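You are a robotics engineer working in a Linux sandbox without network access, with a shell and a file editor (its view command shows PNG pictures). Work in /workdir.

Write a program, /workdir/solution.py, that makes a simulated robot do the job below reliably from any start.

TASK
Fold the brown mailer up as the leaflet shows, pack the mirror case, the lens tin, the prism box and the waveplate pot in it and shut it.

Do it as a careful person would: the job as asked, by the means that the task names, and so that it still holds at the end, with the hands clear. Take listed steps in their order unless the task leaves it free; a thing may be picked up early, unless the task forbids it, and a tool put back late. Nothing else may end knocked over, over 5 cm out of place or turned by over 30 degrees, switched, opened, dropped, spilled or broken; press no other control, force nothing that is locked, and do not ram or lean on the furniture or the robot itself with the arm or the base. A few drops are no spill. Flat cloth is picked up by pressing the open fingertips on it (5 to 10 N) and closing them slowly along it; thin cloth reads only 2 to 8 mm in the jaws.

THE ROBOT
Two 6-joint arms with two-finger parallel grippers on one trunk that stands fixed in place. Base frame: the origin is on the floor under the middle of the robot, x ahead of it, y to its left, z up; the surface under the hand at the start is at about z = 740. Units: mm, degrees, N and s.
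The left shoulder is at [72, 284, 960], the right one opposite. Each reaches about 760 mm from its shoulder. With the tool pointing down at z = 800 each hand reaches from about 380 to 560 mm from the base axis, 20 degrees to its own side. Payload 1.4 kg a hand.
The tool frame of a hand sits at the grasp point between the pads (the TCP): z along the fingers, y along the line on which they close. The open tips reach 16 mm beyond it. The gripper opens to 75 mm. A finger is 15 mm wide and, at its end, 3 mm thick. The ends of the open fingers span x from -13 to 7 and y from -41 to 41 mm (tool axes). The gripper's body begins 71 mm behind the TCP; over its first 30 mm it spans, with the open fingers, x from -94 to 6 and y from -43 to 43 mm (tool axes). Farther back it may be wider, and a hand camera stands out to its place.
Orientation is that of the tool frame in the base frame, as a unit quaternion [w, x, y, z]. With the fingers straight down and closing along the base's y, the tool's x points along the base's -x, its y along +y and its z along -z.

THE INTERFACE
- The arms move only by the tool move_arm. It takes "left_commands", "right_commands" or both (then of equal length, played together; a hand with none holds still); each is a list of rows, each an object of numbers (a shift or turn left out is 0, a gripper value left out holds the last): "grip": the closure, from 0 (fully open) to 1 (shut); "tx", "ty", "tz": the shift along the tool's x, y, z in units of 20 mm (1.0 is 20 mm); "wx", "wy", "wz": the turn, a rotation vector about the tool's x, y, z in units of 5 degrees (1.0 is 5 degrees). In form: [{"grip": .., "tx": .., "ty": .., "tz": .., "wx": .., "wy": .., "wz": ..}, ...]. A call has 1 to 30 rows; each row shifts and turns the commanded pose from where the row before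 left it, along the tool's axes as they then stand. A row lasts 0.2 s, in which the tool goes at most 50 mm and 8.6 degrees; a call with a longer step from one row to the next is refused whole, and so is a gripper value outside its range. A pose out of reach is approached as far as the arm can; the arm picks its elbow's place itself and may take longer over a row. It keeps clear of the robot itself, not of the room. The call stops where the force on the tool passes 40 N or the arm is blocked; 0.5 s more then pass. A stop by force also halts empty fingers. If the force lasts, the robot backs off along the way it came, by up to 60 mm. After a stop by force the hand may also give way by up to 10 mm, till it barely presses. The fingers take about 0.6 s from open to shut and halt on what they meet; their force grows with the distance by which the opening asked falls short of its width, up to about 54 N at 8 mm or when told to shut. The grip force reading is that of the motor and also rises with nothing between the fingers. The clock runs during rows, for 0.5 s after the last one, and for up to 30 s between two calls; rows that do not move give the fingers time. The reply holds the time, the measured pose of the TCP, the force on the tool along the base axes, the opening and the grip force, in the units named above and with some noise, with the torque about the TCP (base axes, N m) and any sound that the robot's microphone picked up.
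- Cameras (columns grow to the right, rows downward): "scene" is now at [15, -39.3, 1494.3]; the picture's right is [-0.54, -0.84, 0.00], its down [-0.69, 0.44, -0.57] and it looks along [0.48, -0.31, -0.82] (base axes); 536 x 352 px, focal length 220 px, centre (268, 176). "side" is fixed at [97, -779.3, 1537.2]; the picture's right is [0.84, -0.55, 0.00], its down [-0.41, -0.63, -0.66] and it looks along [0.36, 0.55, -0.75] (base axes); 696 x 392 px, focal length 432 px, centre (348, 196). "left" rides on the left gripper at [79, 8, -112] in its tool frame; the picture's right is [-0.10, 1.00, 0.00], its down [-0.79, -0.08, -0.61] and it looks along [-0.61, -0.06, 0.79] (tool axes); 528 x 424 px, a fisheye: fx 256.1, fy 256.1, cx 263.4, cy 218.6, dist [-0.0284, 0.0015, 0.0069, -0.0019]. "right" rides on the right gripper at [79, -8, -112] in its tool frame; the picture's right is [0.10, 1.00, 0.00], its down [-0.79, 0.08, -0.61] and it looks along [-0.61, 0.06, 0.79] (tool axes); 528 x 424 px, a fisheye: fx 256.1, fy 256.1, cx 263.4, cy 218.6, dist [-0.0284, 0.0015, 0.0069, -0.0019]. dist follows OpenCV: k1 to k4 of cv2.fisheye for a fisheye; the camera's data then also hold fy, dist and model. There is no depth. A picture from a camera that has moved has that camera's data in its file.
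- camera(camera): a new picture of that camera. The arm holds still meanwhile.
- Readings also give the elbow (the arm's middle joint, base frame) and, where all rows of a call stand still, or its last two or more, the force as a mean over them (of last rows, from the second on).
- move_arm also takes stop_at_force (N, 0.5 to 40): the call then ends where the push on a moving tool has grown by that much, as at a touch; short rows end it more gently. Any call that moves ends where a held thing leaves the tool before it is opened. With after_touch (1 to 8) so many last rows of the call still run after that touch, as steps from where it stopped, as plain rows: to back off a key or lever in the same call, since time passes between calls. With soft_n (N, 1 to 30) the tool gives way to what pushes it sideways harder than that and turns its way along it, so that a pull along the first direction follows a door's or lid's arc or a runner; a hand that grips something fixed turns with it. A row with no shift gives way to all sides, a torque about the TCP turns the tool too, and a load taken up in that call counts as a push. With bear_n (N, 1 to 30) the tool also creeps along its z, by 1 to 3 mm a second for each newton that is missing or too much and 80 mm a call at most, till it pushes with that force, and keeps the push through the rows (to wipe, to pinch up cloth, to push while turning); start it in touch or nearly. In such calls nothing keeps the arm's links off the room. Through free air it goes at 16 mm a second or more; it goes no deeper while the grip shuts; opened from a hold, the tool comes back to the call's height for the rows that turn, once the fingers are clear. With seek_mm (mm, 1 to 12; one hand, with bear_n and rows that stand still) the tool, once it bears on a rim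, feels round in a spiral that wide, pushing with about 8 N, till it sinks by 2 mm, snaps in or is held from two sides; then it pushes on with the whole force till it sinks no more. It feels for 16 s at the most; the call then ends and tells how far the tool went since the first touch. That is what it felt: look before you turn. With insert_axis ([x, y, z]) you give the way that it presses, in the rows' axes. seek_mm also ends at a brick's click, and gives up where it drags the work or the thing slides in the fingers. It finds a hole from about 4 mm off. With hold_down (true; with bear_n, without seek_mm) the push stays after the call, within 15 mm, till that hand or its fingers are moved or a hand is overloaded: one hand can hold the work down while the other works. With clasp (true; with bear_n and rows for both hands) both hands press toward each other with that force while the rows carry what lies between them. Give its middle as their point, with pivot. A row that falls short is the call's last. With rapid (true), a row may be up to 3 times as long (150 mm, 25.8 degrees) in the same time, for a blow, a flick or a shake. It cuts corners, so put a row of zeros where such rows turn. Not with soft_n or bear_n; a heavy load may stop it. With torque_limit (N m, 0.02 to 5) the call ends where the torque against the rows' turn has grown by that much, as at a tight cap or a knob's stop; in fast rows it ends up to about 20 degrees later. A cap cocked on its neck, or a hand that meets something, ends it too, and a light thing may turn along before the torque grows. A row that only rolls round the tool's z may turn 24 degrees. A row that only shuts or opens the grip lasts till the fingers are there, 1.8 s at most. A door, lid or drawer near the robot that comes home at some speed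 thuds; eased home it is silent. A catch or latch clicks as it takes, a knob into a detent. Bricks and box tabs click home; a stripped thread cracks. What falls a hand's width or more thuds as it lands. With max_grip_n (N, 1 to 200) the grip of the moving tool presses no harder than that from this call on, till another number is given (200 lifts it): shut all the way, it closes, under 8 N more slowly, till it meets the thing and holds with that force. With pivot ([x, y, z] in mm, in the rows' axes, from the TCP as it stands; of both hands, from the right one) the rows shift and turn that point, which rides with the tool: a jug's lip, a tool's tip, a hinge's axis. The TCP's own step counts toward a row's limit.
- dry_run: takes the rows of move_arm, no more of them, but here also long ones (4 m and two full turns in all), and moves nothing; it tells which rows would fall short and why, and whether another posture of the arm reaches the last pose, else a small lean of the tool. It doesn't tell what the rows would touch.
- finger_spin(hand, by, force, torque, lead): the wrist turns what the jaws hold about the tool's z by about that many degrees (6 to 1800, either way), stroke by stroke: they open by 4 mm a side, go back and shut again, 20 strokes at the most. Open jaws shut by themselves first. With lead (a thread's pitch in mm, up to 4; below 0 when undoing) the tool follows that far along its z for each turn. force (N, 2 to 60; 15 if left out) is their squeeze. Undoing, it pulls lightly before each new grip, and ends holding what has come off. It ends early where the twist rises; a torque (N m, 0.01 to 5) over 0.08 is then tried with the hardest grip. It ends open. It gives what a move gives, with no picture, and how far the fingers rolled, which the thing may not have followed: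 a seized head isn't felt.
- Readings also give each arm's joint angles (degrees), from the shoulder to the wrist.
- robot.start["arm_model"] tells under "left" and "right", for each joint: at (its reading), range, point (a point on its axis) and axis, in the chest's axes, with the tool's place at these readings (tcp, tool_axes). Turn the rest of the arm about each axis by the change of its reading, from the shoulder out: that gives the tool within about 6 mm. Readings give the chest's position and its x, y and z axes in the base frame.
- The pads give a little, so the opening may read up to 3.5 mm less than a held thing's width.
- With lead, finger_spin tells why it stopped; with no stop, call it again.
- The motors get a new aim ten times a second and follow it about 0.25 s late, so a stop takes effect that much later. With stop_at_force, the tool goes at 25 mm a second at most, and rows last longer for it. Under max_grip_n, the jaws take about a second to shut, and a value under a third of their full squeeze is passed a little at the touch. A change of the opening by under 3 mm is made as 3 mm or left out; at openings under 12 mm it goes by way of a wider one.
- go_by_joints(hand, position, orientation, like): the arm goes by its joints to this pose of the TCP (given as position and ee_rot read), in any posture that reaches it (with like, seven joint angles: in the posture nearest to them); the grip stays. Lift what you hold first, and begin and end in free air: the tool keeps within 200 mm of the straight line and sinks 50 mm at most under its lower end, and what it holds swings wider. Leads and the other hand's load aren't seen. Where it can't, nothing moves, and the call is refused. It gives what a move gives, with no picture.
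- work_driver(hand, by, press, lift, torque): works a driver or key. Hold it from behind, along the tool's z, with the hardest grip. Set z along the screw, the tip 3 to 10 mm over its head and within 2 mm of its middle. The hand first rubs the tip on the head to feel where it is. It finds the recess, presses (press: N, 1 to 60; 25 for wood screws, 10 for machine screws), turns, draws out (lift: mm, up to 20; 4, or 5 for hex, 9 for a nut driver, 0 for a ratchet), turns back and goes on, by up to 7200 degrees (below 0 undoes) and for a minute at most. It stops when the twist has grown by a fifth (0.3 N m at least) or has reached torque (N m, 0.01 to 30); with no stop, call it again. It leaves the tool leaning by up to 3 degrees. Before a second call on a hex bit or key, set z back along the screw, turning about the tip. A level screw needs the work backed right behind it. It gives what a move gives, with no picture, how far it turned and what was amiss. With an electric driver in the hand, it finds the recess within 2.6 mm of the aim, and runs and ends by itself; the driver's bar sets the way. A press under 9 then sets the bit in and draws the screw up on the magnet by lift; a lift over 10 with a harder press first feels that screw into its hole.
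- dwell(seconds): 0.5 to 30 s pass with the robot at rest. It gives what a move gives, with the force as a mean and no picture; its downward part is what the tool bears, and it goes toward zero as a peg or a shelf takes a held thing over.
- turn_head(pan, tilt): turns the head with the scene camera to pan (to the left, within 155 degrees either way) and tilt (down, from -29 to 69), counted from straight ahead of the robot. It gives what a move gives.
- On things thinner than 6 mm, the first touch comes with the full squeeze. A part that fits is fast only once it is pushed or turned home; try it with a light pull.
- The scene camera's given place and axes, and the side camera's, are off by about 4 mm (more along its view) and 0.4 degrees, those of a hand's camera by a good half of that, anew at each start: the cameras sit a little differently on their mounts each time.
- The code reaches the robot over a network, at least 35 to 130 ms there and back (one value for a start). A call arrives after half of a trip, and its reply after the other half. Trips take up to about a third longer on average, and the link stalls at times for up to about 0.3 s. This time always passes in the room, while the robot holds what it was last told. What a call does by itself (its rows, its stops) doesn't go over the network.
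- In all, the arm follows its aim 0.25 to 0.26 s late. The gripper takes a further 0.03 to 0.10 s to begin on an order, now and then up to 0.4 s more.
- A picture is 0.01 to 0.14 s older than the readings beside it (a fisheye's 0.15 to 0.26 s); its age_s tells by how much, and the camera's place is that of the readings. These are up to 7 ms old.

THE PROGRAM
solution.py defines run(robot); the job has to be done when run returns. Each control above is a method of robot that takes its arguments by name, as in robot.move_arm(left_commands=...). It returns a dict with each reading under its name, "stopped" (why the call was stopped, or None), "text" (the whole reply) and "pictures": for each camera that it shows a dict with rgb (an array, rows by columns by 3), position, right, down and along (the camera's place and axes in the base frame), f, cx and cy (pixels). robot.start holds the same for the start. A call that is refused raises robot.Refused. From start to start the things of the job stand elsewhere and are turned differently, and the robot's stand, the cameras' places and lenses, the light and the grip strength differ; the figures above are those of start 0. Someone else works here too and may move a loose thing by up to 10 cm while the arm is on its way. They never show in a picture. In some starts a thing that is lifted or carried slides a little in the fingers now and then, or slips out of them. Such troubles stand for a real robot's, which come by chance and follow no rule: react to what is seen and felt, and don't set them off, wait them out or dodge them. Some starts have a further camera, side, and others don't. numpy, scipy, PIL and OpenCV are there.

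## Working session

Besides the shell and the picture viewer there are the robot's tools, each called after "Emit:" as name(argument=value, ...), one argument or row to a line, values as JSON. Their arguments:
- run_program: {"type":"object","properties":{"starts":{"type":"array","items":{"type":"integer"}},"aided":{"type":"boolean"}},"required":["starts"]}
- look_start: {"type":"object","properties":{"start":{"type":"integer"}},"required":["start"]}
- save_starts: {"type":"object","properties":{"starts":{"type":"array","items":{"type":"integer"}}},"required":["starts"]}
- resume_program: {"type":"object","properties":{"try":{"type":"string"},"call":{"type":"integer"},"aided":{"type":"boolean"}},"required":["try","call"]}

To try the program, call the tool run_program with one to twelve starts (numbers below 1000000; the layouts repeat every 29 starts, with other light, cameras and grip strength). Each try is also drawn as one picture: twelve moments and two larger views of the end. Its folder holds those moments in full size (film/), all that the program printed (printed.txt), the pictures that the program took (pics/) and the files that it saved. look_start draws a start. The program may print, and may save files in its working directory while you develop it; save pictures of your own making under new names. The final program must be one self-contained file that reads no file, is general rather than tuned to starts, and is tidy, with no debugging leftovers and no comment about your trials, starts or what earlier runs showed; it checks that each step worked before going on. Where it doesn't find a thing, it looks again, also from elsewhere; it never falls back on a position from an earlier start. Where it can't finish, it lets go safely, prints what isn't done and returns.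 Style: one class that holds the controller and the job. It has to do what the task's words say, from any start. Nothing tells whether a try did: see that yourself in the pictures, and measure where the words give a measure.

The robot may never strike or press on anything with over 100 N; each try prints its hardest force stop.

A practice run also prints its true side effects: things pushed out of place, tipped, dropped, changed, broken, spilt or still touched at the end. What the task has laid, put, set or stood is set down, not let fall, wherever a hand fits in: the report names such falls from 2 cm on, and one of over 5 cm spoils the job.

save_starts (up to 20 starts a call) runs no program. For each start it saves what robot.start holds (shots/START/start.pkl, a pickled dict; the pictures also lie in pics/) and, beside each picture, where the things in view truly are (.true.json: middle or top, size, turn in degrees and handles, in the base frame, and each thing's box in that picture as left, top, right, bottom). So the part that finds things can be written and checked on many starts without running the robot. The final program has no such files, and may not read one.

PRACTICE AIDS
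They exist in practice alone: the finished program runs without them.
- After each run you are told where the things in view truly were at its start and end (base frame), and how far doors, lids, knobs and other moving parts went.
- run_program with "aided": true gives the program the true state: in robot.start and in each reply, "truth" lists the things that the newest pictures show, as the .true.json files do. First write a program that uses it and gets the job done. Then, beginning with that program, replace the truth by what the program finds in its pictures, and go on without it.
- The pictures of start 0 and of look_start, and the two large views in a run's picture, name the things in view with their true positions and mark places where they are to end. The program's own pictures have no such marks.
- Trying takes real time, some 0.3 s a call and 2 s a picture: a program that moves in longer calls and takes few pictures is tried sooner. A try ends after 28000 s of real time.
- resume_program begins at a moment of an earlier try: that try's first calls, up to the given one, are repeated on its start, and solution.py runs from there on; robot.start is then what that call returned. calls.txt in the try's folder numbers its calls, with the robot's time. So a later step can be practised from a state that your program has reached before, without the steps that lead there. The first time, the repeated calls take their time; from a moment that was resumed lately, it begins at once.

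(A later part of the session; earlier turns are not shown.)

```bash
cd /workdir && cat src/c_fold.py
```

```text
    # ------------------------------------------------------------------ holding the mailer

    def assign(self, worker):
        """Mirrors the waypoints for this hand to work on its own side. Gives it and the holding hand."""
        self.side = SIDE[worker]
        return worker, OTHER[worker]

    def hold(self, hand, point, axes, force, **spreads):
        """Pins the mailer to the table with shut fingertips, and looks whether it still lies as it did."""
        for _ in range(3):
            self.swing({hand: aim((*point[:2], 125), axes, width=0)})
            self.move({hand: [aim(np.add(point, (0, 0, 12)), axes)]})
            self.move({hand: [aim(point, axes), aim(point, axes, (0, 0, -force))]}, mm=5)
            if self.locate(place=6, **spreads) and abs(self.miss(hand)[2]) < 10:
                return
            self.rise(hand, height=125)
        raise RuntimeError('the mailer cannot be held down')

    def rise(self, *hands, height=110.):
        """Takes the load off the fingertips and lifts them straight up."""
        paths = {}
        for hand in hands:
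            tool = self.true_chain(hand, self.arms[hand].joints)[0]
            x, y, z = apply(tool, (0, 0, TIP))
            paths[hand] = [aim((x, y, level), tool[:3, :3]) for level in (z + 3, max(TABLE + height, z + 3))]
        self.move(paths, WORLD)

    @staticmethod
    def pinching(height=35., force=(0, 0, 0), width=0., y=-67.):
        """The waypoint of the hand that holds the mailer by its front wall."""
        return aim((-68, y, height), lean(0, -10, -1), force, width)

    def pinch(self, hand):
        """Takes the front wall between the fingers and presses it down. Tells whether the wall is in them."""
        self.swing({hand: self.pinching(120, width=44, y=-72)})
        self.move({hand: [self.pinching(width=44)]})
        self.move({hand: [self.pinching()]}, still=3)
        self.note('pinch', hand)
        if .8 < self.now[hand + '_width'] < 4.5 and abs(self.miss(hand)[2]) < 10:
            self.move({hand: [self.pinching(force=(0, 0, -15))]})
            if self.locate(place=4, back_wall=3, front_wall=2):
                return True
        self.unpinch(hand)
        self.locate(back_wall=5, front_wall=3)
        return False

    def unpinch(self, hand):
        self.move({hand: [self.pinching()]})
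        self.move({hand: [self.pinching(width=30)]}, still=2)
        self.move({hand: [self.pinching(120, width=30)]})

    def take_hold(self, worker):
        """Pins the mailer by its front wall with the other hand, for this hand to work on its side."""
        if self.holder != OTHER[worker]:
            self.release()
            worker, holder = self.assign(worker)
            self.locate(back_wall=5, front_wall=3, lid=2)
            if not any(self.pinch(holder) for _ in range(3)):
                raise RuntimeError('the front wall does not come between the fingers')
            self.holder = holder
        if not self.lies_at(UPRIGHT + (5, 0, 0), 20, 6):
            self.carry(self.holder, UPRIGHT + (10, 0, 0))
            self.locate(place=6, back_wall=8, front_wall=2)

    def release(self):
        if self.holder:
            self.unpinch(self.holder)
            self.withdraw(self.holder)
            self.holder = None

    def lies_at(self, goal, mm, degrees):
        return np.hypot(*self.mailer[:2, 3] - goal[:2]) < mm and abs(wrap(goal[2] - yaw_of(self.mailer))) < degrees

    def withdraw(self, hand):
        """Takes a hand that is above the mailer over to its own side."""
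        self.swing({hand: aim((SIDE[hand] * self.side * 230, -60, 150), lean(90))})

    def carry(self, hand, goal):
        """Slides the mailer, which a hand holds by its front wall, to a place [x, y, yaw]."""
        start = np.r_[self.mailer[:2, 3], yaw_of(self.mailer)]
        change = np.r_[goal[:2] - start[:2], wrap(goal[2] - start[2])]
        mirror = np.diag([self.side, 1., 1., 1.])
        path = [self.pinching() for _ in range(8)]
        for i, point in enumerate(path):
            point.pose = inverse(self.work()) @ flat(*start + change * (i + 1) / 8) @ mirror @ point.pose
        self.move({hand: [self.pinching()] + path}, mm=20, degrees=4, still=1)
        self.mailer = flat(*goal)
        self.move({hand: [self.pinching(force=(0, 0, -15))]})

    # ------------------------------------------------------------------ folding

    def lift_front_edge(self, worker, holder):
        """Presses a pad against the flat blank's front edge and lifts all up to the back wall. Tells whether it held."""
        def holding(pull=0.):
            return aim((-10, 105, 5), lean(0, 0, 25), (0, -pull, -17))

        def lifting(angle, push=0., lift=0., radius=195.4, down=0.):
            point, normal, along = swept((-35, 66.4, 1.5), (0, -1, 0), angle, radius)
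            return aim(point, lean(0, 0, angle / 2 - 14), lift * normal - push * along - (0, 0, down), 30, -15)

        self.swing({worker: aim((-35, -150, 70), lean(0, 0, -10), width=30)})
        self.move({worker: [lifting(4, radius=204)]})
        # A first small lift leaves the edge a little off the table, so that the pad sits deeper for the second.
        for angles in ((1, 3, 8), (1, 3, 8, 16, 24, 33)):
            self.move({worker: [lifting(0, radius=201), lifting(0, radius=201, down=4), lifting(0, 4, down=6),
                                lifting(0, 8, down=5)], holder: [holding()] * 3 + [holding(4)]}, mm=4, still=1)
            self.note('edge', worker)
            for angle in angles:
                self.move({worker: [lifting(angle, 8, min(1.8, .3 + angle / 8))]}, mm=3 + angle / 4)
                if self.miss(worker)[1] > 20:
                    self.note('slipped', worker)
                    self.move({worker: [lifting(angle + 8)], holder: [holding()]})
                    return False
            self.note('lift', worker)
            self.move({worker: [lifting(.7 * angle, 6, 1), lifting(.4 * angle, 4, .5), lifting(.27 * angle, 2),
                                lifting(.27 * angle, radius=203)], holder: [holding(3), holding()]}, mm=12)
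        self.move({worker: [lifting(9, radius=220)]})
        return True

    @staticmethod
    def front_wall(angle, radius, slant, push):
        point, normal, _ = swept((25, -66.4, 1.5), (0, -1, 0), angle, radius, 4)
        return aim(point, lean(0, 0, slant), push * normal, 0)

    def loosen_walls(self, worker):
        """Creases the back and front walls a little, so that fingertips fit under both ends of the blank."""
        worker, holder = self.assign(worker)
        self.hold(holder, (-10, 105, 5), lean(0, 0, 25), 17)
        if not any(self.lift_front_edge(worker, holder) for _ in range(4)):
            raise RuntimeError('the front edge slips off the fingertip')
        self.move({worker: [aim((25, y, z), lean(0, 0, -52), width=0) for y, z in ((-160, 35), (-145, 7), (-114, 7))]}, mm=12)
        self.move({holder: [aim((x, y, z), lean(0, 0, slant), (0, 0, -press)) for x, y, z, slant, press in (
            (-10, 105, 7, 25, 0), (-10, 105, 40, 25, 0), (-45, 10, 40, 10, 0), (-45, 10, 18, 10, 0))]})
        self.move({holder: [aim((-45, 10, 5), lean(0, 0, 10), (0, 0, -press)) for press in (0, 19)]}, mm=5)
        self.note('floor held', holder, worker)
        self.move({worker: [self.front_wall(*row) for row in ((30, 50, -55, 3), (50, 50, -53, 4.5), (70, 52, -50, 5))]}, mm=10)
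        self.note('hook', worker)
        if np.linalg.norm(self.miss(worker)[1:]) > 14:
            raise RuntimeError('the fingertip is not under the front wall')
        self.move({worker: [self.front_wall(50, 52, -52, 1.5), self.front_wall(25, 55, -55, 0), self.front_wall(20, 95, -55, 0)]},
                  mm=15)
        self.rise(holder, height=60)
        self.rise(worker, height=90)

    def fold_back_wall(self, holder):
        """Overfolds the back wall, with the lid on it, so that it springs back to upright."""
        holder, worker = self.assign(holder)

        def pushing(angle, radius, slant, push, inward=0.):
            point, normal, along = swept((0, 66.4, 1.5), (0, 1, 0), angle, radius, 4)
            return aim(point, lean(0, min(0, angle / 3.5 - 20), slant), push * normal - inward * along, 0)

        self.swing({worker: aim((0, 340, 80), lean(0, -20, 45))})
        self.hold(holder, (-30, -15, 5), lean(0, 0, -38), 17, front_wall=10, back_wall=8)
        self.move({worker: [aim((0, y, z), lean(0, -18, 52)) for y, z in ((335, 25), (330, 11), (303, 11))]}, mm=12)
        self.move({worker: [pushing(*row) for row in (
            (12, 236, 55, .6), (22, 232, 55, 1), (35, 228, 57, 1.2), (50, 215, 60, 1.2), (65, 190, 60, 1.4),
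            (75, 130, 55, 1.9), (82, 50, 48, 4), (100, 50, 38, 5), (120, 50, 30, 5), (130, 50, 25, 5, 1))]}, mm=17)
        self.note('BW 130', worker)
        self.move({holder: [aim((-30, y, z), lean(0, 0, slant)) for y, z, slant in (
            (-15, 6, -38), (-25, 22, -40), (-140, 95, -45), (-260, 120, -35))]}, mm=25)
        self.move({worker: [pushing(142, 50, 20, 7, 1.5), pushing(152, 50, 18, 8, 1.5)]}, mm=12)
        self.call('dwell', seconds=20)
        self.note('BW max', worker)
        self.move({worker: [pushing(*row) for row in (
            (140, 50, 20, 4, 1), (120, 50, 30, 2.5, 1), (100, 50, 35, 1), (85, 50, 45, 0), (65, 62, 50, 0))]}, mm=15)
        self.move({worker: [aim((0, 190, 80), lean(0, 0, 40))]})
        self.note('BW rest')

    def fold_front_wall(self, worker):
        """Overfolds the front wall, so that it springs back to upright."""
        worker, holder = self.assign(worker)
        self.hold(holder, (-45, 6, 5), lean(0, 0, 5), 19, back_wall=3)
        self.swing({worker: aim((25, -165, 70), lean(0, 0, -52), width=0)})
        self.move({worker: [aim((25, y, 9), lean(0, 0, -52)) for y in (-145, -115)]}, mm=20)
        self.move({worker: [self.front_wall(*row) for row in (
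            (35, 52, -55, 3), (60, 52, -52, 5), (90, 54, -46, 5), (120, 54, -46, 5), (150, 54, -48, 8))]}, mm=12)
        self.call('dwell', seconds=20)
        self.note('FW max', worker, holder)
        self.move({worker: [self.front_wall(130, 54, -46, 3), self.front_wall(100, 54, -46, 1.5), self.front_wall(70, 54, -46, 0),
                            aim((60, -200, 130), lean(0, 0, -35))]}, mm=15)
        self.rise(holder, height=110)
        self.home()
        self.note('FW rest')

    def fold_ears(self, worker):
        """Overfolds the two ears of one side, so that they spring back to square."""
        def pushing(end, angle, heading, x, y, behind, push=1.5):
            along, normal = polar(angle) * (1, -end), polar(angle)[::-1] * (-1, -end)
            point = (104.8, end * 66.4) + 45 * along - behind * normal
            return aim((*point, 26), lean(heading, x, y), (*push * normal, 0), 0)

        self.take_hold(worker)
        self.swing({worker: aim((215, 60, 110), lean(50, 36, 5), width=0)})
        self.move({worker: [aim((200, 110, 50), lean(50, 36, 5)), pushing(1, -38, 54, 36, 6, 7, 0)]})
        self.move({worker: [pushing(1, *row) for row in (
            (0, 51, 38, 0, 7), (30, 49, 37, 0, 8), (60, 36, 37, -10, 9), (90, 35, 35, -15, 9),
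            (125, 20, 24, -20, 8), (148, 16, 22, -26, 7))]}, mm=12)
        self.call('dwell', seconds=10)
        self.note('back ear', worker)
        self.move({worker: [pushing(1, 125, 20, 24, -20, 8, .7), pushing(1, 95, 35, 35, -15, 9, 0),
                            pushing(1, 70, 36, 37, -10, 9, 0), aim((200, -10, 90), lean(35, 25, -10))]}, mm=20)
        self.move({worker: [aim((150, -105, 90), lean(30, 5, -14)), pushing(-1, -38, 30, 5, -14, 8, 0)]})
        self.move({worker: [pushing(-1, *row) for row in (
            (0, 36, 3, -15, 6), (45, 35, 14, -14, 7), (90, 35, 20, 0, 9), (125, 30, 20, 7, 8),
            (146, 27, 20, 9, 7))]}, mm=12)
        self.call('dwell', seconds=10)
        self.note('front ear', worker)
        self.move({worker: [pushing(-1, 125, 30, 20, 7, 8, .7), pushing(-1, 95, 35, 20, 0, 9, 0),
                            pushing(-1, 70, 35, 18, -5, 9, 0), aim((200, -30, 120), lean(45, 10, 0))]}, mm=20)

    @staticmethod
    def rolling(point, x, y, width=0., force=(0, 0, 0)):
        """A waypoint for the inner fingertip of a hand that straddles a side wall."""
        return aim(point, lean(90, x, y), force, width, width / 2)

    def outer_wall(self, angle, radius, x, y, push):
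        point, normal, _ = swept((108.2, -10, 1.5), (1, 0, 0), angle, radius, 4)
        return self.rolling(point, x, y, 0, push * normal)

    def raise_side(self, worker):
        """Tips the mailer up by its front wall, slips a fingertip under a side flap and raises that."""
        holder = OTHER[worker]
        self.take_hold(worker)
        self.swing({worker: self.rolling((275, -15, 70), 52, -5)})
        self.move({holder: [self.pinching(), self.pinching(62, y=-63)],
                   worker: [self.rolling((265, -15, z), 52, -5) for z in (30, 6)]}, mm=15, still=1)
        self.move({worker: [self.rolling((233, -15, 6), 52, -5)],
                   holder: [self.pinching(62, (.7, 0, 0), y=-63)]}, mm=12)
        self.note('under', worker, holder)
        self.move({holder: [self.pinching(force=(1.5, 0, 0)), self.pinching(force=(1.5, 0, -16))],
                   worker: [self.outer_wall(12, 122, 52, -5, .8)]}, mm=8)
        self.note('down', worker, holder)
        self.move({worker: [self.outer_wall(*row, 1.3) for row in (
            (25, 120, 50, -5), (45, 117, 42, -10), (70, 110, 30, -15), (88, 105, 20, -20))]}, mm=12)
        self.note('O up', worker)
        self.move({worker: [self.outer_wall(70, 112, 30, -15, .6), self.outer_wall(45, 120, 42, -10, 0),
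                            self.rolling((250, 0, 120), 40, 0)]}, mm=20)

    def square_back_wall(self, worker):
        """Nudges the lid forward by its wing till the back wall is upright; friction in the crease keeps it so."""
        def behind(x, y, push=0.):
            return aim((x, y, 112), lean(90, 42, -6), (0, -push, 0), 0)

        self.take_hold(worker)
        self.swing({worker: behind(235, 20)})
        self.move({worker: [behind(215, 60), behind(190, 122), behind(128, 122)]})
        self.move({worker: [behind(128, 70, .5)]}, mm=10, still=3)
        self.note('nudge', worker)
        self.move({worker: [behind(128, 80), behind(128, 100)]}, mm=4)
        self.move({worker: [behind(200, 100), behind(240, 20)]}, mm=25)

    def roll_side(self, worker):
        """Stands an outer wall up, rolls the inner wall over the ears and pulls its tabs into their slots."""
        def topping(angle, behind, width, push):
            point, normal, _ = swept((108.2, -3, 64.5), (1, 0, 0), angle, 33, behind)
            return self.rolling(point, 20, -20, width, push * normal)

        def lowering(angle, slant, radius, push, margin):
            point, normal, _ = swept((101.4, -3, 64.5), (1, 0, 0), angle, radius, 1.5)
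            return self.rolling(point, slant, -20, (110 + margin - point[0]) / polar(slant)[0], (0, 0, push * normal[2]))

        def squeezing(height, pull=0., width=None, x=104.8):
            return aim((x, -3, height), lean(90, 0, -20), (0, 0, -pull), width)

        if worker in self.locked:
            return
        self.take_hold(worker)
        self.swing({worker: self.rolling((275, -15, 80), 48, -8)})
        self.move({worker: [self.outer_wall(15, 150, 48, -8, 0), self.outer_wall(24, 115, 46, -10, 0)]})
        self.move({worker: [self.outer_wall(*row) for row in (
            (55, 108, 38, -12, .8), (72, 102, 30, -15, 1.4), (89, 96, 20, -20, 1.8))]}, mm=12)
        self.move({worker: [topping(*row) for row in (
            (100, 4, 0, 3.5), (120, 4, 30, 4), (145, 3.5, 56, 4), (165, 3, 56, 4), (182, 2, 56, 4))]}, mm=6, still=1)
        self.note('T', worker)
        self.move({worker: [lowering(*row) for row in (
            (200, 17, 35, 4, 5), (220, 10, 42, 3, 4), (235, 5, 52, 2, 4), (242, 0, 59, 1, 4))]}, mm=5, still=1)
        self.note('I', worker)
        self.move({worker: [squeezing(14, 0, 24, 98)]}, still=2)
        # The fingers have to slide down the outer wall while they take the inner one along, so the squeeze must be mild.
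        self.clicks, width = 0, 7.5
        for _ in range(4):
            self.move({worker: [squeezing(17, 0, width)]}, still=6)
            squeeze = self.now[worker + '_finger_force']
            self.note(f'pinch {squeeze}', worker)
            self.move({worker: [squeezing(*row) for row in ((14, 5), (12, 9), (10, 13), (8, 18))]}, mm=1, still=2)
            self.note('drag', worker)
            self.move({worker: [squeezing(13), squeezing(13, 0, 22)]}, still=3)
            if self.clicks > 1:
                break
            width -= 1.5 * (squeeze < 22)
        self.move({worker: [aim((104.8, -35, 110), lean(90, 0, -20))]})
        if self.clicks:
            self.angles.update({f'{worker} outer wall': 90, f'{worker} wall top': 85, f'{worker} inner wall': 95,
                                'back wall': 89, 'front wall': 90})
            self.locked.append(worker)
        self.withdraw(worker)

    def straighten(self):
        """Brings the box back to the table's middle if it has strayed, and lets go of its front wall."""
        if self.holder or not self.lies_at(UPRIGHT, 16, 5):
            self.take_hold(OTHER[self.holder or self.first])
            self.carry(self.holder, UPRIGHT)
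            self.release()
            self.locate(lid=4, left_wing=5, right_wing=5)

    def hold_wall(self, holder):
        """Pins the mailer by the top of a side wall, clear of the lid's way."""
        self.hold(holder, (-105.5, -5, 68), lean(90, -30, -5), 26, lid=2)

    def fold_wing(self, worker):
        """Overfolds a wing of the upright lid, so that it springs back to just past square."""
        def pushing(angle, heading, x, y, push, behind=4.):
            cos, sin = polar(angle)
            point = (96.6 + 38 * cos + behind * sin, 68 - 2.5 * push * cos - 38 * sin + behind * cos, 104)
            return aim(point, lean(heading, x, y), (-push * sin, -push * cos, 0), 0)

        self.straighten()
        worker, holder = self.assign(worker)
        if self.packed:
            self.hold_wall(holder)
        else:
            self.hold(holder, (-42, -24, 5), lean(0, -14, -4), 19, lid=2)
        self.swing({worker: aim((215, 20, 120), lean(65, 45, 0), width=0)})
        self.move({worker: [aim((180, 88, 108), lean(65, 50, 8)), pushing(-20, 65, 50, 10, 0)]})
        self.move({worker: [pushing(*row) for row in (
            (0, 65, 50, 12, 2.5), (30, 65, 50, 14, 3.8), (60, 60, 50, 12, 3.8), (90, 55, 48, 5, 3.8),
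            (120, 40, 48, -3, 3.8), (150, 22, 46, -18, 3.8), (168, 13, 40, -33, 4, 3))]}, mm=8)
        self.call('dwell', seconds=8)
        self.note('wing max', worker)
        self.move({worker: [pushing(150, 22, 46, -18, 2.5), pushing(120, 40, 48, -3, .8), pushing(85, 55, 48, 5, 0),
                            aim((200, -10, 130), lean(60, 40, 0))]}, mm=15)
        self.rise(holder, height=130)
        self.withdraw(holder)

    def fold_tuck(self, worker):
        """Takes the tuck flap by its faces and folds it, while the lid bends back out of the way."""
        def gripping(lid, tuck, width, depth=33., pull=0.):
            hinge, normal, _ = swept((20, 68, 64.5), (0, 1, 0), 90 + lid, 129.6)
            point = swept(hinge, (0, 1, 0), 90 + lid + tuck, depth)[0]
            return aim(point, turn(lid + tuck) @ lean(180, 45), -pull * normal, width)

        self.straighten()
        worker, holder = self.assign(worker)
        self.hold_wall(holder)
        above = gripping(0, 0, 60, 80)
        self.swing({worker: aim((200, 0, 250), lean(130, 40, 0), width=60)})
        self.move({worker: [above, gripping(0, 0, 60)]})
        self.move({worker: [gripping(0, 0, 0)]}, still=3)
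        self.note('tuck grip', worker)
        self.move({worker: [gripping(-.41 * tuck, tuck, 0, pull=3) for tuck in (15, 40, 65, 90, 110)]}, mm=10, degrees=4,
                  still=3)
        self.note('tuck max', worker)
        self.move({worker: [gripping(-35, 85, 0, pull=1.5), gripping(-22, 60, 0)]}, mm=10)
        self.move({worker: [gripping(-22, 60, 40)]}, still=2)
        self.move({worker: [gripping(-22, 60, 40, 85), aim((220, 20, 230), lean(130, 40, 0))]})
        self.rise(holder, height=130)
        self.home()

    def shut_lid(self, worker):
        """Draws the lid down with one fingertip, while the other keeps the tuck flap folded till it is inside."""
        def hooking(lid, inset, out, tilt, width, push=0., behind=1.5, squeeze=0.):
            point, normal, along = swept((0, 68, 64.5), (0, 1, 0), 90 + lid, 129.6 - inset, behind)
            axes = turn(tilt) @ lean(180, out)
            return aim(point - 7 * axes[:, 0], axes, push * normal - squeeze * along, width, -width / 2)

        def spanning(lid, tuck, push, squeeze):
            ahead, below = 42 * polar(tuck)
            rise = np.degrees(np.arcsin(below / 52))
            return hooking(lid, 52 * polar(rise)[0] - ahead, 25, lid - 90 + rise, 52, push, squeeze=squeeze)

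        self.straighten()
        worker, holder = self.assign(worker)
        self.hold_wall(holder)
        self.swing({worker: aim((200, 60, 280), lean(150, 40, 0), width=75)})
        self.move({worker: [hooking(-22, -45, 45, 0, 75, behind=12), hooking(-22, 12, 45, 0, 75, behind=12)]})
        self.guide({worker: [hooking(*row) for row in (
            (-5, 16, 40, 0, 75, 1), (20, 16, 32, -5, 75, 1.8), (46, 15, 27, -12, 75, 1.8), (46, 15, 27, -12, 52, 1.8))]
            + [spanning(*row) for row in (
                (47, 75, 1.5, 2.5), (49, 95, 1.2, 4), (52, 110, 1.2, 5), (62, 112, 1.2, 5), (71, 108, 1.2, 5))]},
            (0, 1, 1), mm=8, degrees=4)
        self.move({worker: [spanning(71, 100, 0, 0), aim((0, -45, 150), lean(180, 25, -15), width=60)]}, mm=10)
        self.press_lid(worker)
        self.rise(holder, height=130)
        self.home()

    def press_lid(self, worker):
        def pressing(y, height, force=0.):
            return aim((0, y, height), lean(150, 15, -5), (0, 0, -force), 0)

        self.swing({worker: pressing(-40, 160)})
        self.move({worker: [pressing(-45, 100, 3), pressing(-50, 68, 5), pressing(-50, 68, 8)]}, mm=8, still=2)
        self.note('pressed', worker)
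        self.rise(worker, height=140)
```

```bash
cd /workdir && sed -n 280,315p src/a_head.py; sed -n 1,145p src/b_arm.py
```

```text
        if angles.get(name):
            axes, point = turn(*np.multiply(axis, angles[name])), np.array([*crease, CARD / 2])
            frames[name] = frames[parent] @ pose(point - axes @ point, axes)
    return frames


def panel_corners(angles):
    """The corners of both faces of each panel."""
    return [apply(frame, [(x, y, z) for x, y in PANELS[name][3] for z in (0, CARD)])
            for name, frame in panel_frames(angles).items()]


def panel_distances(angles, points):
    """How far points are from the nearest panel."""
    distances = []
    for name, frame in panel_frames(angles).items():
        local, outline = apply(inverse(frame), points), np.array(PANELS[name][3])
        distances.append(np.linalg.norm(local - np.clip(local, (*outline.min(0), 0), (*outline.max(0), CARD)), axis=-1))
    return np.min(distances, 0)


def plate_distances(points):
    return np.linalg.norm(points - np.clip(points, *PLATE), axis=-1)


def outline_points(step=4):
    """Points on the top of the flat blank's cut edges, and the edges' outward normals."""
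    points, normals = [], []
    for line in OUTLINE:
        for a, b in zip(np.array(line[:-1], float), np.array(line[1:], float)):
            length, along = np.linalg.norm(b - a), unit(b - a)
            for distance in np.linspace(3, length - 3, int((length - 6) / step) + 1):
                points.append([*(a + distance * along), CARD])
                normals.append([along[1], -along[0], 0])
    return [np.r_[half, np.multiply(half, (-1, 1, 1))] for half in (points, normals)]


class MailerPacker:
    """Drives the two arms and does the job. A step that cannot be done raises a RuntimeError."""

    def __init__(self, robot):
        self.robot = robot
        self.now = robot.start
        self.arms = {hand: self.new_arm(hand) for hand in HANDS}
        self.mailer = flat(420, 0, 0)   # the mailer frame in the base frame
        self.angles = {}          # how far the mailer's creases are folded
        self.eye_error = np.zeros(6)   # how the scene camera sits off its given pose
        self.side = 1             # -1 while waypoints are mirrored, for the mailer's other side
        self.views = []           # where the hand cameras stood over the flat blank
        self.lies = []            # the places [x, y, yaw] at which the flat blank has lain
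        self.things = {}          # the places [x, y, yaw] of the things that are not packed yet
        self.parked = {}          # where things have been set aside
        self.locked = []          # the sides whose tabs have clicked home
        self.packed = []
        self.table = None         # the bare part of the table's map
        self.clutter = []         # spots that look like card but are not the mailer
        self.first = 'right'      # the hand at the blank's front while it lies sideways
        self.holder = None        # the hand that holds the mailer by its front wall
        self.carrying = None      # the hand that carries a thing, the thing, where it lay and the hand's pitch
        self.clicks = 0
        for hand in HANDS:
            self.resync(hand)

    # ------------------------------------------------------------------ arms

    def new_arm(self, hand):
        model = self.now['arm_model'][hand]
        chest = pose(self.now['chest position'], np.array(self.now['chest axes']).T)
        axes = unit(np.array(model['axis'])[JOINTS] @ chest[:3, :3].T)
        cross = np.cross(np.eye(3), axes[:, None])
        tool = pose(model['tcp'], Rotation.from_matrix(np.array(model['tool_axes']).T).as_matrix())
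        return SimpleNamespace(zero=np.array(model['at'])[JOINTS], limits=np.array(model['range'])[JOINTS],
                               points=apply(chest, np.array(model['point'])[JOINTS]), axes=axes,
                               cross=cross, tool=chest @ tool, errors=ERROR_MEAN.copy(), width=75.)

    def chain(self, hand, joints):
        """The tool's pose as the robot reads it at these joints, and the joints' points and axes."""
        arm = self.arms[hand]
        angles = np.radians(joints - arm.zero)[:, None, None]
        turns = np.eye(3) + np.sin(angles) * arm.cross + (1 - np.cos(angles)) * (arm.cross @ arm.cross)
        axes, place, points, directions = np.eye(3), np.zeros(3), np.zeros((6, 3)), np.zeros((6, 3))
        for i in range(6):
            points[i], directions[i] = axes @ arm.points[i] + place, axes @ arm.axes[i]
            axes = axes @ turns[i]
            place = points[i] - axes @ arm.points[i]
        return pose(place, axes) @ arm.tool, points, directions

    def true_chain(self, hand, joints, errors=None):
        """The same for the true tool, which the errors of the readings put elsewhere."""
        arm = self.arms[hand]
        errors = arm.errors if errors is None else errors
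        tool, points, directions = self.chain(hand, joints + errors[:6])
        lever = apply(tool, (-30, 0, -150)) - points[2:4]
        weight = .015 * (lever[:, 1] * directions[2:4, 0] - lever[:, 0] * directions[2:4, 1])
        sag = np.r_[0, 0, -errors[8:10] * weight, 0, 0]
        tool, points, directions = self.chain(hand, joints + errors[:6] + sag)
        tilt = turn(*errors[6:8])
        foot = pose(arm.points[0] - tilt @ arm.points[0] + errors[16:], tilt)
        return foot @ tool, apply(foot, points), directions @ tilt.T

    def safe_range(self, hand):
        """The lowest and highest readings of the joints that keep off their stops, which misread joints meet early."""
        arm = self.arms[hand]
        low, high = arm.limits.T + np.maximum(7 - np.outer((1, -1), arm.errors[:6]), 1.5) * ((1,), (-1,))
        low[2] = 30
        return low, high

    def solve(self, hand, target, joints, chain=None):
        """The joints nearest to a pose of the tool, and by how much the fingertips miss it."""
        low, high = self.arms[hand].limits.T if chain else self.safe_range(hand)
        chain = chain or self.true_chain
        for _ in range(30):
            tool, points, directions = chain(hand, joints)
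            tip = apply(tool, (0, 0, TIP))
            miss = np.r_[apply(target, (0, 0, TIP)) - tip, turn_of(target[:3, :3] @ tool[:3, :3].T) / 2]
            slopes = np.r_[np.radians(np.cross(directions, tip - points).T), directions.T / 2]
            free = np.ones(6)
            for _ in range(2):
                usable = slopes * free
                step = np.linalg.solve(usable.T @ usable + .002 * np.eye(6), usable.T @ miss)
                free *= ~((joints <= low) & (step < 0) | (joints >= high) & (step > 0))
            if np.abs(step).max() < .01:
                break
            joints = np.clip(joints + step * min(1, 15 / np.abs(step).max()), low, high)
        return joints, np.linalg.norm(miss)

    def posture(self, hand, target):
        """Solves for a pose of the tool from the arm's usual posture, wherever the arm is now."""
        away = apply(target, (-44, 0, -190))[:2] - self.arms[hand].points[0][:2]
        bearing = np.degrees(np.arctan2(away[1], away[0]))
        pitch = np.degrees(np.arctan2(target[:2, 2] @ unit(away), -target[2, 2]))
        rest = turn(z=-bearing) @ turn(*pitch * polar(bearing + 90)) @ target[:3, :3]
        roll = np.clip(np.degrees(np.arctan2(rest[1, 0], -rest[0, 0])), -115, 115)
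        return self.solve(hand, target, np.array([SIDE[hand] * bearing, 25, 95, 55, 90, SIDE[hand] * roll]))

    def read_tool(self, hand):
        w, x, y, z = self.now[hand + '_ee_rot']
        return pose(self.now[hand + '_position'], Rotation.from_quat([x, y, z, w]).as_matrix())

    def read_joints(self, hand):
        joints = np.array(self.now[hand + '_joint angles'])[JOINTS]
        return self.solve(hand, self.read_tool(hand), joints, self.chain)[0]

    def tool(self, hand):
        """The true pose of the tool in the base frame."""
        joints = self.read_joints(hand)
        strain = self.solve(hand, self.arms[hand].command, joints, self.chain)[0] - joints
        return self.true_chain(hand, joints - FLEX * strain)[0]

    def tip(self, hand):
        """The point between the fingertips in the mailer frame."""
        return apply(inverse(self.work()) @ self.tool(hand), (0, 0, TIP))

    def miss(self, hand):
        """How far the fingertips are from their last waypoint, in the mailer frame."""
        wanted = self.true_chain(hand, self.arms[hand].joints)[0]
        return self.tip(hand) - apply(inverse(self.work()) @ wanted, (0, 0, TIP))

    def work(self):
        """The mailer frame, mirrored to the side that is being worked on."""
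        return self.mailer @ np.diag([self.side, 1., 1., 1.])

    def resync(self, hand):
        """Takes where the arm has got to as its command, as the robot does after a stop."""
        arm = self.arms[hand]
        arm.command, arm.joints = self.read_tool(hand), self.read_joints(hand)
        arm.force, arm.slack = np.zeros(3), np.zeros(6)

    def call(self, name, **arguments):
        try:
            reply = getattr(self.robot, name)(**arguments)
        except self.robot.Refused as refusal:
            raise RuntimeError(f'{name} was refused: {refusal}') from refusal
        if 'left_position' in reply:
            self.now = reply
        self.clicks += ' '.join(re.findall(r'heard: (.*)', reply['text'])).count('click')
        return reply

    def in_base(self, point, frame=None):
        """A waypoint of a frame, by default the mailer's, in the base frame."""
        frame = self.work() if frame is None else frame
```

```bash
cd /workdir && cat src/d_see.py src/e_things.py
```

```text
    # ------------------------------------------------------------------ the scene camera

    def glance(self):
        """A picture from the scene camera, with the camera's true pose."""
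        picture = self.call('camera', camera='scene')['pictures']['scene']
        return picture, camera_pose(picture) @ shift(self.eye_error)

    def hidden(self, camera, low, shape, step):
        """The part of a top view of the table that the robot hides."""
        mask = np.zeros(shape, np.uint8)
        mask[:, :max(0, int((cast(camera, PLATE[1])[0] - low[0]) / step))] = 1
        for hand in HANDS:
            for *point, radius in self.spheres(hand, self.read_joints(hand)):
                scale = (camera[2, 3] - TABLE) / (camera[2, 3] - point[2])
                middle = ((cast(camera, np.array(point)) - low) / step).round().astype(int)
                cv2.circle(mask, middle.tolist(), int((radius + 12) * scale / step), 1, -1)
        return mask > 0

    def card_view(self, picture, camera, low, size, step):
        """A top view of how much each spot looks like brown card, and where it shows either card or table.

        Card in shade is less brown, so each spot is compared with the card next to it.
        """
        image = top_view(picture, camera, low, size, step)
        light = image.mean(-1)
        seen = (light > 12) & ~self.hidden(camera, low, light.shape, step)
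        warmth = (image[..., 0] - image[..., 2]) / (image[..., 0] + image[..., 2])
        lit = seen & (light > .6 * np.percentile(light[seen], 70))
        rough = warmth - np.percentile(warmth[lit], 30)
        table = lit & ~grow(blur(rough, 4 / step) > .1, 12 / step) & (rough > -.1)
        local = [blur(values * table, 50 / step) / (blur(table, 50 / step) + 1e-6) for values in (warmth, light)]
        warmth -= local[0]
        usual = np.median(warmth[lit & (warmth > .1)])
        smooth = blur(warmth, 2 / step)
        nearby = cv2.dilate(smooth * seen, np.ones((int(14 / step) | 1,) * 2))
        card = np.clip(warmth / np.clip(nearby, .5 * usual, usual), ~grow(smooth < .35 * usual, 6 / step), 1)
        for x, y, radius in self.clutter + [(*place[:2], 45) for place in self.things.values()]:
            rows, columns = np.ogrid[:len(seen), :len(seen[0])]
            seen &= np.hypot(low[0] + step * columns - x, low[1] + step * rows - y) > radius
        dark = blur(light, 2 / step) < .66 * local[1]
        return card, seen & ~grow(dark & ~grow(card > .6, 3 / step), 3 / step)

    @staticmethod
    def silhouette(camera, frame, angles, low, shape, step):
        """The mailer as the camera sees it against the table, in a top view."""
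        mask = np.zeros((shape[0] * 3, shape[1] * 3), np.uint8)
        for corners in panel_corners(angles):
            fill(mask, (cast(camera, apply(frame, corners)) - low) / step * 3 + 1, 255)
        return cv2.resize(mask, shape[::-1], interpolation=cv2.INTER_AREA) / np.float32(255)

    def search_mailer(self, picture, camera, angles, yaws):
        """The mailer's rough frame, anywhere on the table, at one of these yaws."""
        low, step = np.array([-200., -900.]), 6.
        card, seen = self.card_view(picture, camera, low, (1300, 1800), step)
        evidence, middle, best = ((2 * card - 1) * seen).astype(np.float32), apply(self.mailer, MIDDLE)[:2], []
        for yaw in yaws:
            frame = flat(*middle, yaw) @ pose(np.negative(MIDDLE))
            template = self.silhouette(camera, frame, angles, middle - 390, (130, 130), step)
            _, score, _, corner = cv2.minMaxLoc(cv2.matchTemplate(evidence, template, cv2.TM_CCORR))
            best.append((score, *(frame[:2, 3] + low + np.multiply(corner, step) + 390 - middle), yaw))
        return flat(*max(best)[1:])

    def fit_mailer(self, picture, camera, mailer, angles, spreads):
        """Fits the mailer's silhouette from a frame and angles on. spreads names what may change: creases,
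        'place' or the 'camera'. The result tells how much of the outline agrees with the card that is seen.
        """
        step, low = 2., mailer[:2, 3] + 40 * mailer[:2, 1] - 380
        card, seen = self.card_view(picture, camera, low, (760, 760), step)
        measured = [name for name in spreads if name in PANELS]
        spread = np.r_[np.full(3, spreads.get('place', 0.)), np.multiply((4, 4, 6, .4, .4, .4), spreads.get('camera', 0.)),
                       [spreads[name] for name in measured], 1]
        nudges = np.r_[1, 1, .4, 1, 1, 3, .08, .08, .3, [.4 if name in ('back wall', 'lid') else 1.5 for name in measured], 0]
        free = np.flatnonzero(spread)

        def state(values):
            changed = {name: angles.get(name, 0) + value for name, value in zip(measured, values[9:])}
            return mailer @ shift([*values[:2], 0, 0, 0, values[2]]), {**angles, **changed}

        def drawn(values):
            frame, folds = state(values)
            return self.silhouette(camera, inverse(camera @ shift(values[3:9]) @ inverse(camera)) @ frame, folds,
                                   low, card.shape, step)

        def missed(values, sigma):
            model = drawn(values)
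            edge = np.hypot(*np.gradient(blur(model, 1), step))
            return model, edge, blur((card - blur(model, 1) - values[-1] * edge) * seen, sigma)

        def cost(values, miss, limit):
            return limit ** 2 * np.arctan((miss / limit) ** 2).sum() + ((values[free] / spread[free]) ** 2).sum()

        values = np.zeros(len(spread))
        for sigma, limit in [(8, 1), (8, 1), (5, .5), (5, .5), (3, .3), (2, .3), (1.5, .2), (1, .2), (1, .2)]:
            model, edge, miss = missed(values, sigma)
            changes = [(drawn(values + nudges * (np.arange(len(values)) == i)) - model) / nudges[i] for i in free[:-1]]
            slopes = np.array([blur(blur(change, 1) * seen, sigma) for change in changes] + [blur(edge * seen, sigma)])
            slopes, prior = slopes.reshape(len(free), -1), 1 / spread[free] ** 2
            weighted = slopes / (1 + (miss.ravel() / limit) ** 4)
            stride = np.zeros(len(values))
            stride[free] = np.linalg.solve(weighted @ slopes.T + np.diag(prior), weighted @ miss.ravel() - prior * values[free])
            values = min((values + share * stride for share in (0, .3, 1, 1.8)),
                         key=lambda tried: cost(tried, missed(tried, sigma)[2], limit))
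        model = drawn(values) > .5
        wrong = (model != (card > .5)) & seen
        rim = grow(model, 5) & grow(~model, 5) & seen
        return SimpleNamespace(state=state(values), eye=values[3:9], agrees=1 - wrong[rim].mean(), wrong=wrong.sum())

    def locate(self, *outcomes, **spreads):
        """Finds the mailer again, and tells whether it lies where it did.

        The outcomes are sets of angles that its creases may have by now. The spreads name the
        creases to be measured, with how many degrees they may be off those.
        """
        spreads = {'place': 10, **creases(**spreads)}
        guesses = [{**self.angles, **outcome} for outcome in outcomes or [{}]]
        for _ in range(2):
            picture, camera = self.glance()
            fits = [self.fit_mailer(picture, camera, self.mailer, angles, spreads) for angles in guesses]
            if max(fit.agrees for fit in fits) < .86:
                yaws = yaw_of(self.mailer) + np.arange(-40, 41, 4)
                fits += [self.fit_mailer(picture, camera, self.search_mailer(picture, camera, angles, yaws), angles, spreads)
                         for angles in guesses]
            fit = min(fits, key=lambda fit: fit.wrong)
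            self.report(fits, fit, spreads)
            if fit.agrees > .7:
                change = inverse(self.mailer) @ fit.state[0]
                self.mailer, self.angles = fit.state
                return np.hypot(*change[:2, 3]) < 14 and abs(yaw_of(change)) < 5
        raise RuntimeError('the mailer is not to be seen as it should be')

    def survey(self):
        """Finds the flat blank, and what else on the table looks like card."""
        self.call('turn_head', pan=0, tilt=60)
        self.home()
        picture, camera = self.glance()
        self.mailer = self.search_mailer(picture, camera, {}, range(0, 360, 4))
        self.locate(place=20)
        card, seen = self.card_view(picture, camera, MAP_LOW, MAP_SIZE, MAP_STEP)
        blank = grow(self.silhouette(camera, self.mailer, {}, MAP_LOW, card.shape, MAP_STEP) > 0, 12 / MAP_STEP)
        count, patches = cv2.connectedComponents(((card > .5) & seen & ~blank).astype(np.uint8))
        for patch in range(1, count):
            (x, y), radius = cv2.minEnclosingCircle(np.argwhere(patches == patch)[:, ::-1].astype(np.float32))
            x, y = MAP_LOW + MAP_STEP * np.array([x, y])
            if x > 600 and abs(y) < 450 and radius > 3:
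                self.clutter.append((x, y, MAP_STEP * radius + 8))

    # ------------------------------------------------------------------ the things

    @staticmethod
    def match_thing(picture, camera, name, middle, reach, step, taken=(), level=TABLE):
        """The best match for a thing within reach of a middle and away from taken places: score, [x, y, yaw]."""
        low, level = np.subtract(middle, reach + 40), level + HEIGHT
        image = np.log(blur(top_view(picture, camera, low, [2 * reach + 80] * 2, step, level), .7))
        image -= blur(image, SHADE / step)
        drift = cast(camera, np.array([*middle, level - HEIGHT]), level) - middle
        length, width, is_round = THINGS[name][:3]
        yaws = np.arange(0, 90 if length == width else 180, 15 if is_round or reach > 150 else 5)
        templates = [thing_template(name, yaw, drift, step) for yaw in yaws]
        scores = np.array([cv2.matchTemplate(image, template, cv2.TM_CCOEFF_NORMED) for template in templates])
        low = low + step * (len(templates[0]) - 1) / 2
        x, y = np.meshgrid(*[start + step * np.arange(count) for start, count in zip(low, scores.shape[:0:-1])])
        allowed = (x > 140) & (x < 780)
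        for place in taken:
            allowed &= np.hypot(x - place[0], y - place[1]) > 36
        best = np.array(np.unravel_index((scores * allowed).argmax(), scores.shape))
        peak, between = scores[tuple(best)], np.zeros(3)
        for axis, offset in enumerate(np.eye(3, dtype=int)):
            before, after = (scores[tuple((best + sign * offset) % scores.shape)] for sign in (-1, 1))
            between[axis] = np.clip((after - before) / (2 * max(2 * peak - before - after, 1e-6)), -.5, .5)
        yaw, row, column = best + between
        return peak, np.array([low[0] + step * column, low[1] + step * row, yaw * yaws[1]])

    def match_things(self, picture, camera, names, taken=()):
        """Searches the whole table for these things. Gives the score and the place of each."""
        taken, found = list(taken), {}
        while len(found) < len(names):
            matches = []
            for name in set(names) - set(found):
                for y in (-350, 350):
                    place = self.match_thing(picture, camera, name, np.array([480, y]), 350, 3., taken)[1]
                    matches.append((*self.match_thing(picture, camera, name, place[:2], 8, 1.5, taken), name))
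            score, place, name = max(matches, key=lambda match: match[0])
            found[name] = score, place
            taken.append(place)
        return found

    def find_things(self):
        """Looks for things outside the mailer, and seeks those that are neither seen nor packed from other places."""
        found = {}
        inside = list(apply(self.mailer, [(x, y, 0) for x in range(-75, 76, 30) for y in range(-45, 46, 30)])) if self.angles else []

        def search(picture, camera):
            missing = [name for name in THINGS if name not in found]
            matches = self.match_things(picture, camera, missing, inside + list(found.values()))
            found.update({name: place for name, (score, place) in matches.items() if score > (.66 if name in self.packed else .55)})
            self.note('things %s' % {name[:4]: round(float(score), 2) for name, (score, place) in matches.items()})
            return all(name in found or name in self.packed for name in THINGS)

        self.home()
        if not search(*self.glance()):
            self.swing({hand: aim((250, -SIDE[hand] * 230, 1000), lean(SIDE[hand] * 20, -15)) for hand in HANDS}, WORLD)
            complete = search(*self.glance())
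            self.home()
            for (x, y, z, heading), hand in product(SEARCH_VIEWS, HANDS):
                if not complete:
                    self.swing({hand: aim((x, -SIDE[hand] * y, z), lean(-SIDE[hand] * heading))}, WORLD, still=2)
                    complete = search(*self.look(hand))
                    self.home(hand)
        self.things, self.packed = found, [name for name in self.packed if name not in found]

    @staticmethod
    def holding(place, heading, pitch, height, width=None):
        """The waypoint of a hand round a thing, leant back by a pitch, with its fingertips at a height."""
        return aim((*place[:2], TABLE + height), turn(z=heading) @ lean(0, -pitch), width=width)

    def grasp(self, hand, name, place, pitches):
        """The best heading and pitch at which a hand takes a thing at a place, or None."""
        length, width, is_round = THINGS[name][:3]
        bearing = self.facing(hand, place)[0]
        turns = np.arange(0, 360, 15 if is_round else 90 if length == width else 180)
        headings = sorted(wrap(turns + (0 if is_round else place[2] - bearing)), key=abs) + bearing
        others = [footprint(other, lie).astype(np.float32) for other, lie in self.things.items() if other != name]
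        for pitch, heading in product(pitches, headings):
            ahead, across = polar(heading), polar(heading + 90)
            low_parts = [(place[:2] + along * ahead + side * (width / 2 + 14) * across, 7) for along in (-10, 0, 10) for side in (-1, 1)]
            if not -20 < pitch < 40:
                low_parts.append((place[:2] - 3.5 * pitch * ahead, 45))
            if (all(cv2.pointPolygonTest(other, spot.tolist(), True) < -room for other in others for spot, room in low_parts)
                    and self.can_hold(hand, place, heading, pitch)):
                return heading, pitch
        return None

    def can_hold(self, hand, place, heading, pitch):
        return all(self.reaches(hand, self.holding(place, heading, pitch, height)) for height in (7, 90))

    def pick(self, hand, name, pitches):
        """Looks at a thing from close by and lifts it a little. Tells whether it found a way to take it."""
        width, place, moved = THINGS[name][1], self.things[name], np.inf
        for _ in range(4):
            grasp = self.grasp(hand, name, place, pitches)
            if grasp is None:
                return False
            if moved < 25:
                break
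            self.swing({hand: self.holding(place, *grasp, 90, 75)}, WORLD, still=1)
            others = [lie for other, lie in self.things.items() if other != name]
            score, seen = self.match_thing(*self.look(hand), name, place[:2], 30, 1., others)
            self.note(f'see {name} {score:.2f} {seen - place}', thing=(name, seen))
            if score < .48:
                return False
            moved, place = np.hypot(*(seen - place)[:2]), seen
        self.things[name] = place
        self.move({hand: [self.holding(place, *grasp, 40, min(75, width + 24))]}, WORLD)
        self.guide({hand: [self.holding(place, *grasp, 28)]}, (1, 1, 1), WORLD)
        self.move({hand: [self.holding(place, *grasp, 8)]}, WORLD, mm=10, still=1)
        self.note('down', hand, frame=WORLD)
        if self.tool(hand)[2] @ (0, 0, TIP, 1) > TABLE + 15:
            raise RuntimeError(f'the fingers do not get down beside the {name}')
        self.move({hand: [self.holding(place, *grasp, 8, 0)]}, WORLD, still=3)
        self.carrying = hand, name, np.r_[place[:2], grasp[0]], grasp[1]
        self.bear([self.holding(place, *grasp, 36)], WORLD, mm=15)
        return True

    def holds(self):
        hand, name = self.carrying[:2]
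        return abs(self.now[hand + '_width'] - THINGS[name][1] + 1.5) < 5

    def bear(self, path, frame=None, **pace):
        """Carries the thing that is held along waypoints, and checks that it is still there."""
        self.move({self.carrying[0]: path}, frame, **pace)
        if not self.holds():
            raise RuntimeError(f'the {self.carrying[1]} is not in the fingers')

    def let_go(self):
        """Opens the carrying hand a little wider than its thing and lifts it straight up."""
        (hand, name, *_), self.carrying = self.carrying, None
        here = self.true_chain(hand, self.arms[hand].joints)[0]
        self.move({hand: [aim(apply(here, (0, 0, TIP)), here[:3, :3], width=THINGS[name][1] + 7)]}, WORLD, still=3)
        self.rise(hand, height=40)

    def set_down(self, place):
        """Lowers the thing that is held onto the table at a place [x, y, heading]."""
        hand, _, _, pitch = self.carrying
        self.bear([self.holding(place, place[2], pitch, 14)], WORLD, mm=25)
        self.bear([self.holding(place, place[2], pitch, 6)], WORLD, mm=4, still=1)
        self.let_go()
        self.rise(hand, height=90)

    def crowded(self, goal):
        """The part of the table's map that the mailer and the low hands sweep, on the way to this lie and after."""
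        start = np.r_[apply(self.mailer, MIDDLE)[:2], yaw_of(self.mailer)]
        end = np.r_[apply(flat(*goal), MIDDLE)[:2], start[2] + wrap(goal[2] - start[2])]
        blank = np.concatenate(panel_corners({}))
        shapes = [apply(flat(*lie) @ pose(np.negative(MIDDLE)), blank) for lie in np.linspace(start, end, 12)]
        shapes.append(apply(flat(*goal), [(x, y, 0) for x in (-110, 110) for y in (-230, 410)]))
        shapes.append(apply(flat(*UPRIGHT), [(x, y, 0) for x in (-350, 350) for y in (-30, 100)]))
        shapes.append(apply(flat(*UPRIGHT), np.c_[260 * polar(np.arange(0, 360, 15)).T, np.zeros(24)]))
        return self.swept_by(shapes)

    def swept_by(self, shapes):
        mask = np.zeros(self.table.shape, np.uint8)
        for shape in shapes:
            fill(mask, (shape[:, :2] - MAP_LOW) / MAP_STEP)
        return mask > 0

    def bare_table(self):
        """The part of the table's map where a thing can be set down."""
        picture, camera = self.glance()
        light = np.log(blur(top_view(picture, camera, MAP_LOW, MAP_SIZE, MAP_STEP).mean(-1), 1.5))
        blank = grow(self.silhouette(camera, self.mailer, {}, MAP_LOW, light.shape, MAP_STEP) > 0, 20 / MAP_STEP)
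        rough = (np.hypot(*np.gradient(light, MAP_STEP)) > .006).astype(np.uint8)
        rough = cv2.morphologyEx(rough, cv2.MORPH_OPEN, np.ones((2, 2), np.uint8)) | self.hidden(camera, MAP_LOW, light.shape, MAP_STEP)
        for place in self.things.values():
            cv2.circle(rough, ((place[:2] - MAP_LOW) / MAP_STEP).astype(int).tolist(), int(64 / MAP_STEP), 0, -1)
        patches = cv2.connectedComponents((~grow((rough > 0) & ~blank, 40 / MAP_STEP)).astype(np.uint8))[1]
        return patches == np.bincount(patches[blank])[1:].argmax() + 1

    def nearer_hand(self, name):
        return min(HANDS, key=lambda hand: self.facing(hand, self.things[name])[1])

    def is_ready(self, name, crowded):
        """Whether a thing lies out of the way, where a hand can take it as it is to be packed."""
        place = self.things[name]
        column, row = ((place[:2] - MAP_LOW) / MAP_STEP).astype(int)
        parked = name in self.parked and np.hypot(*(place - self.parked[name])[:2]) < 25
        return ((parked or not grow(crowded, 36 / MAP_STEP)[row, column])
                and self.grasp(self.nearer_hand(name), name, place, [SLOTS[name][3]]) is not None)

    def parking(self, hand, name, pitch, crowded):
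        """The nearest bare place that is out of the way, in reach at this pitch and handy for packing, or None."""
        spots = MAP_LOW + MAP_STEP * np.argwhere(self.table & ~grow(crowded, 50 / MAP_STEP))[::7, ::-1]
        for other, place in self.things.items():
            spots = spots[(other == name) | (np.hypot(*(spots - place[:2]).T) > 90)]
        distances = self.facing(hand, spots)[1]
        costs = np.hypot(*(spots - self.things[name][:2]).T) + 3 * np.maximum(np.abs(distances - 385 - pitch / 2) - 50, 0)
        for twist, spot in product((0, 45, -45), spots[np.argsort(costs)[:400:5]]):
            place = np.r_[spot, self.facing(hand, spot)[0] + twist]
            if self.can_hold(hand, place, place[2], pitch) and self.grasp(hand, name, place, [SLOTS[name][3]]):
                return place
        return None

    def arc(self, hand, start, end, pitch, height):
        """Waypoints that carry a thing round an arm's foot, from one place [x, y, heading] to another."""
        foot, ends = self.arms[hand].points[0][:2], []
        for place in (start, end):
            bearing, distance = self.facing(hand, place)
            ends.append((bearing, distance, wrap(place[2] - bearing)))
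        return [self.holding(foot + distance * polar(bearing), bearing + twist, pitch, height)
                for bearing, distance, twist in np.linspace(*ends, 5)[1:]]

    def set_aside(self, name, crowded):
        """Moves a thing to where it is out of the way and in easy reach. Tells whether it could take it."""
        if not self.pick(self.nearer_hand(name), name, PITCHES):
            return False
        hand, _, start, pitch = self.carrying
        place = self.parking(hand, name, pitch, crowded)
        if place is None:
            raise RuntimeError(f'there is no room for the {name}')
        self.bear(self.arc(hand, start, place, pitch, 36), WORLD, mm=25)
        self.parked[name] = place
        self.set_down(place)
        return True

    def make_ready(self, name):
        """Shifts a thing that has come to lie where it cannot be taken for packing, or else its nearest neighbour."""
        crowded = self.swept_by([apply(self.mailer, [(x, y, 0) for x in (-200, 200) for y in (-150, 150)])])
        place = self.parked[name] = self.things[name]
        if not self.is_ready(name, crowded):
            for other in sorted(self.things, key=lambda other: np.hypot(*(self.things[other] - place)[:2])):
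                if self.set_aside(other, crowded):
                    break
            self.find_things()

    def leave_box(self, hand, pitch):
        """Takes a hand out of the open box, forward from under the wings and over its side wall."""
        self.rise(hand, height=40)
        self.move({hand: [aim((x, -25, 100), lean(90, 0, -pitch)) for x in (self.tip(hand)[0], SIDE[hand] * 190)]}, mm=30)

    def put_in(self, name):
        """Takes a thing from the table and sets it down in its place in the box."""
        def placing(x, y, height):
            return aim((x, y, height), lean(90, 0, -pitch))

        self.straighten()
        self.find_things()
        if name in self.things:
            self.locate(lid=2, tuck_flap=3)
            self.make_ready(name)
        if name not in self.things:
            return
        hand, (x, entry, y, pitch) = self.nearer_hand(name), SLOTS[name]
        self.side, beside = 1, SIDE[hand] * 190
        if not self.pick(hand, name, [pitch]):
            raise RuntimeError(f'the {name} cannot be taken')
        self.bear([placing(beside, -25, 36)], mm=30)
        self.packed.append(name)
        self.bear([placing(beside, -25, 92), placing(x, -25, 92), placing(x, entry, 45)], mm=25)
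        self.guide({hand: [placing(x, entry, 38)]}, (1, 1, 0))
        self.bear([placing(x, entry, 16), placing(x, y, 16), placing(x, y, 9)], mm=6, still=1)
        self.note('placed', hand)
        if self.miss(hand)[2] > 12:
            raise RuntimeError(f'the {name} does not get down to the floor')
        self.let_go()
        self.leave_box(hand, pitch)
        self.note('packed', thing=(name, apply(self.mailer, (x, y, 0))))

    def look_inside(self, names, hand='left'):
        """Looks into the open box from above. Gives the score and the place of each of these things in it."""
        self.side, found = 1, {}
        self.swing({hand: aim((-190, -45, 115), lean(90), width=75)})
        self.move({hand: [aim((0, -45, 115), lean(90))]}, still=2)
        picture, camera = self.look(hand)
        self.move({hand: [aim((-190, -45, 115), lean(90))]})
        for name in names:
            found[name] = self.match_thing(picture, camera, name, self.mailer[:2, 3], 85, 1.5, level=TABLE + CARD)
            self.note(f'inside {name} {found[name][0]:.2f}', thing=(name, found[name][1]))
        return found

    def take_back(self):
        """Puts a thing that is still in the fingers after a mishap back where it lay."""
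        hand, name, place, pitch = self.carrying
        if self.holds():
            if name in self.packed:
                self.leave_box(hand, pitch)
                self.packed.remove(name)
            self.bear([self.holding(place, place[2], pitch, 36)], WORLD, mm=25)
            self.set_down(place)
        else:
            self.let_go()
```

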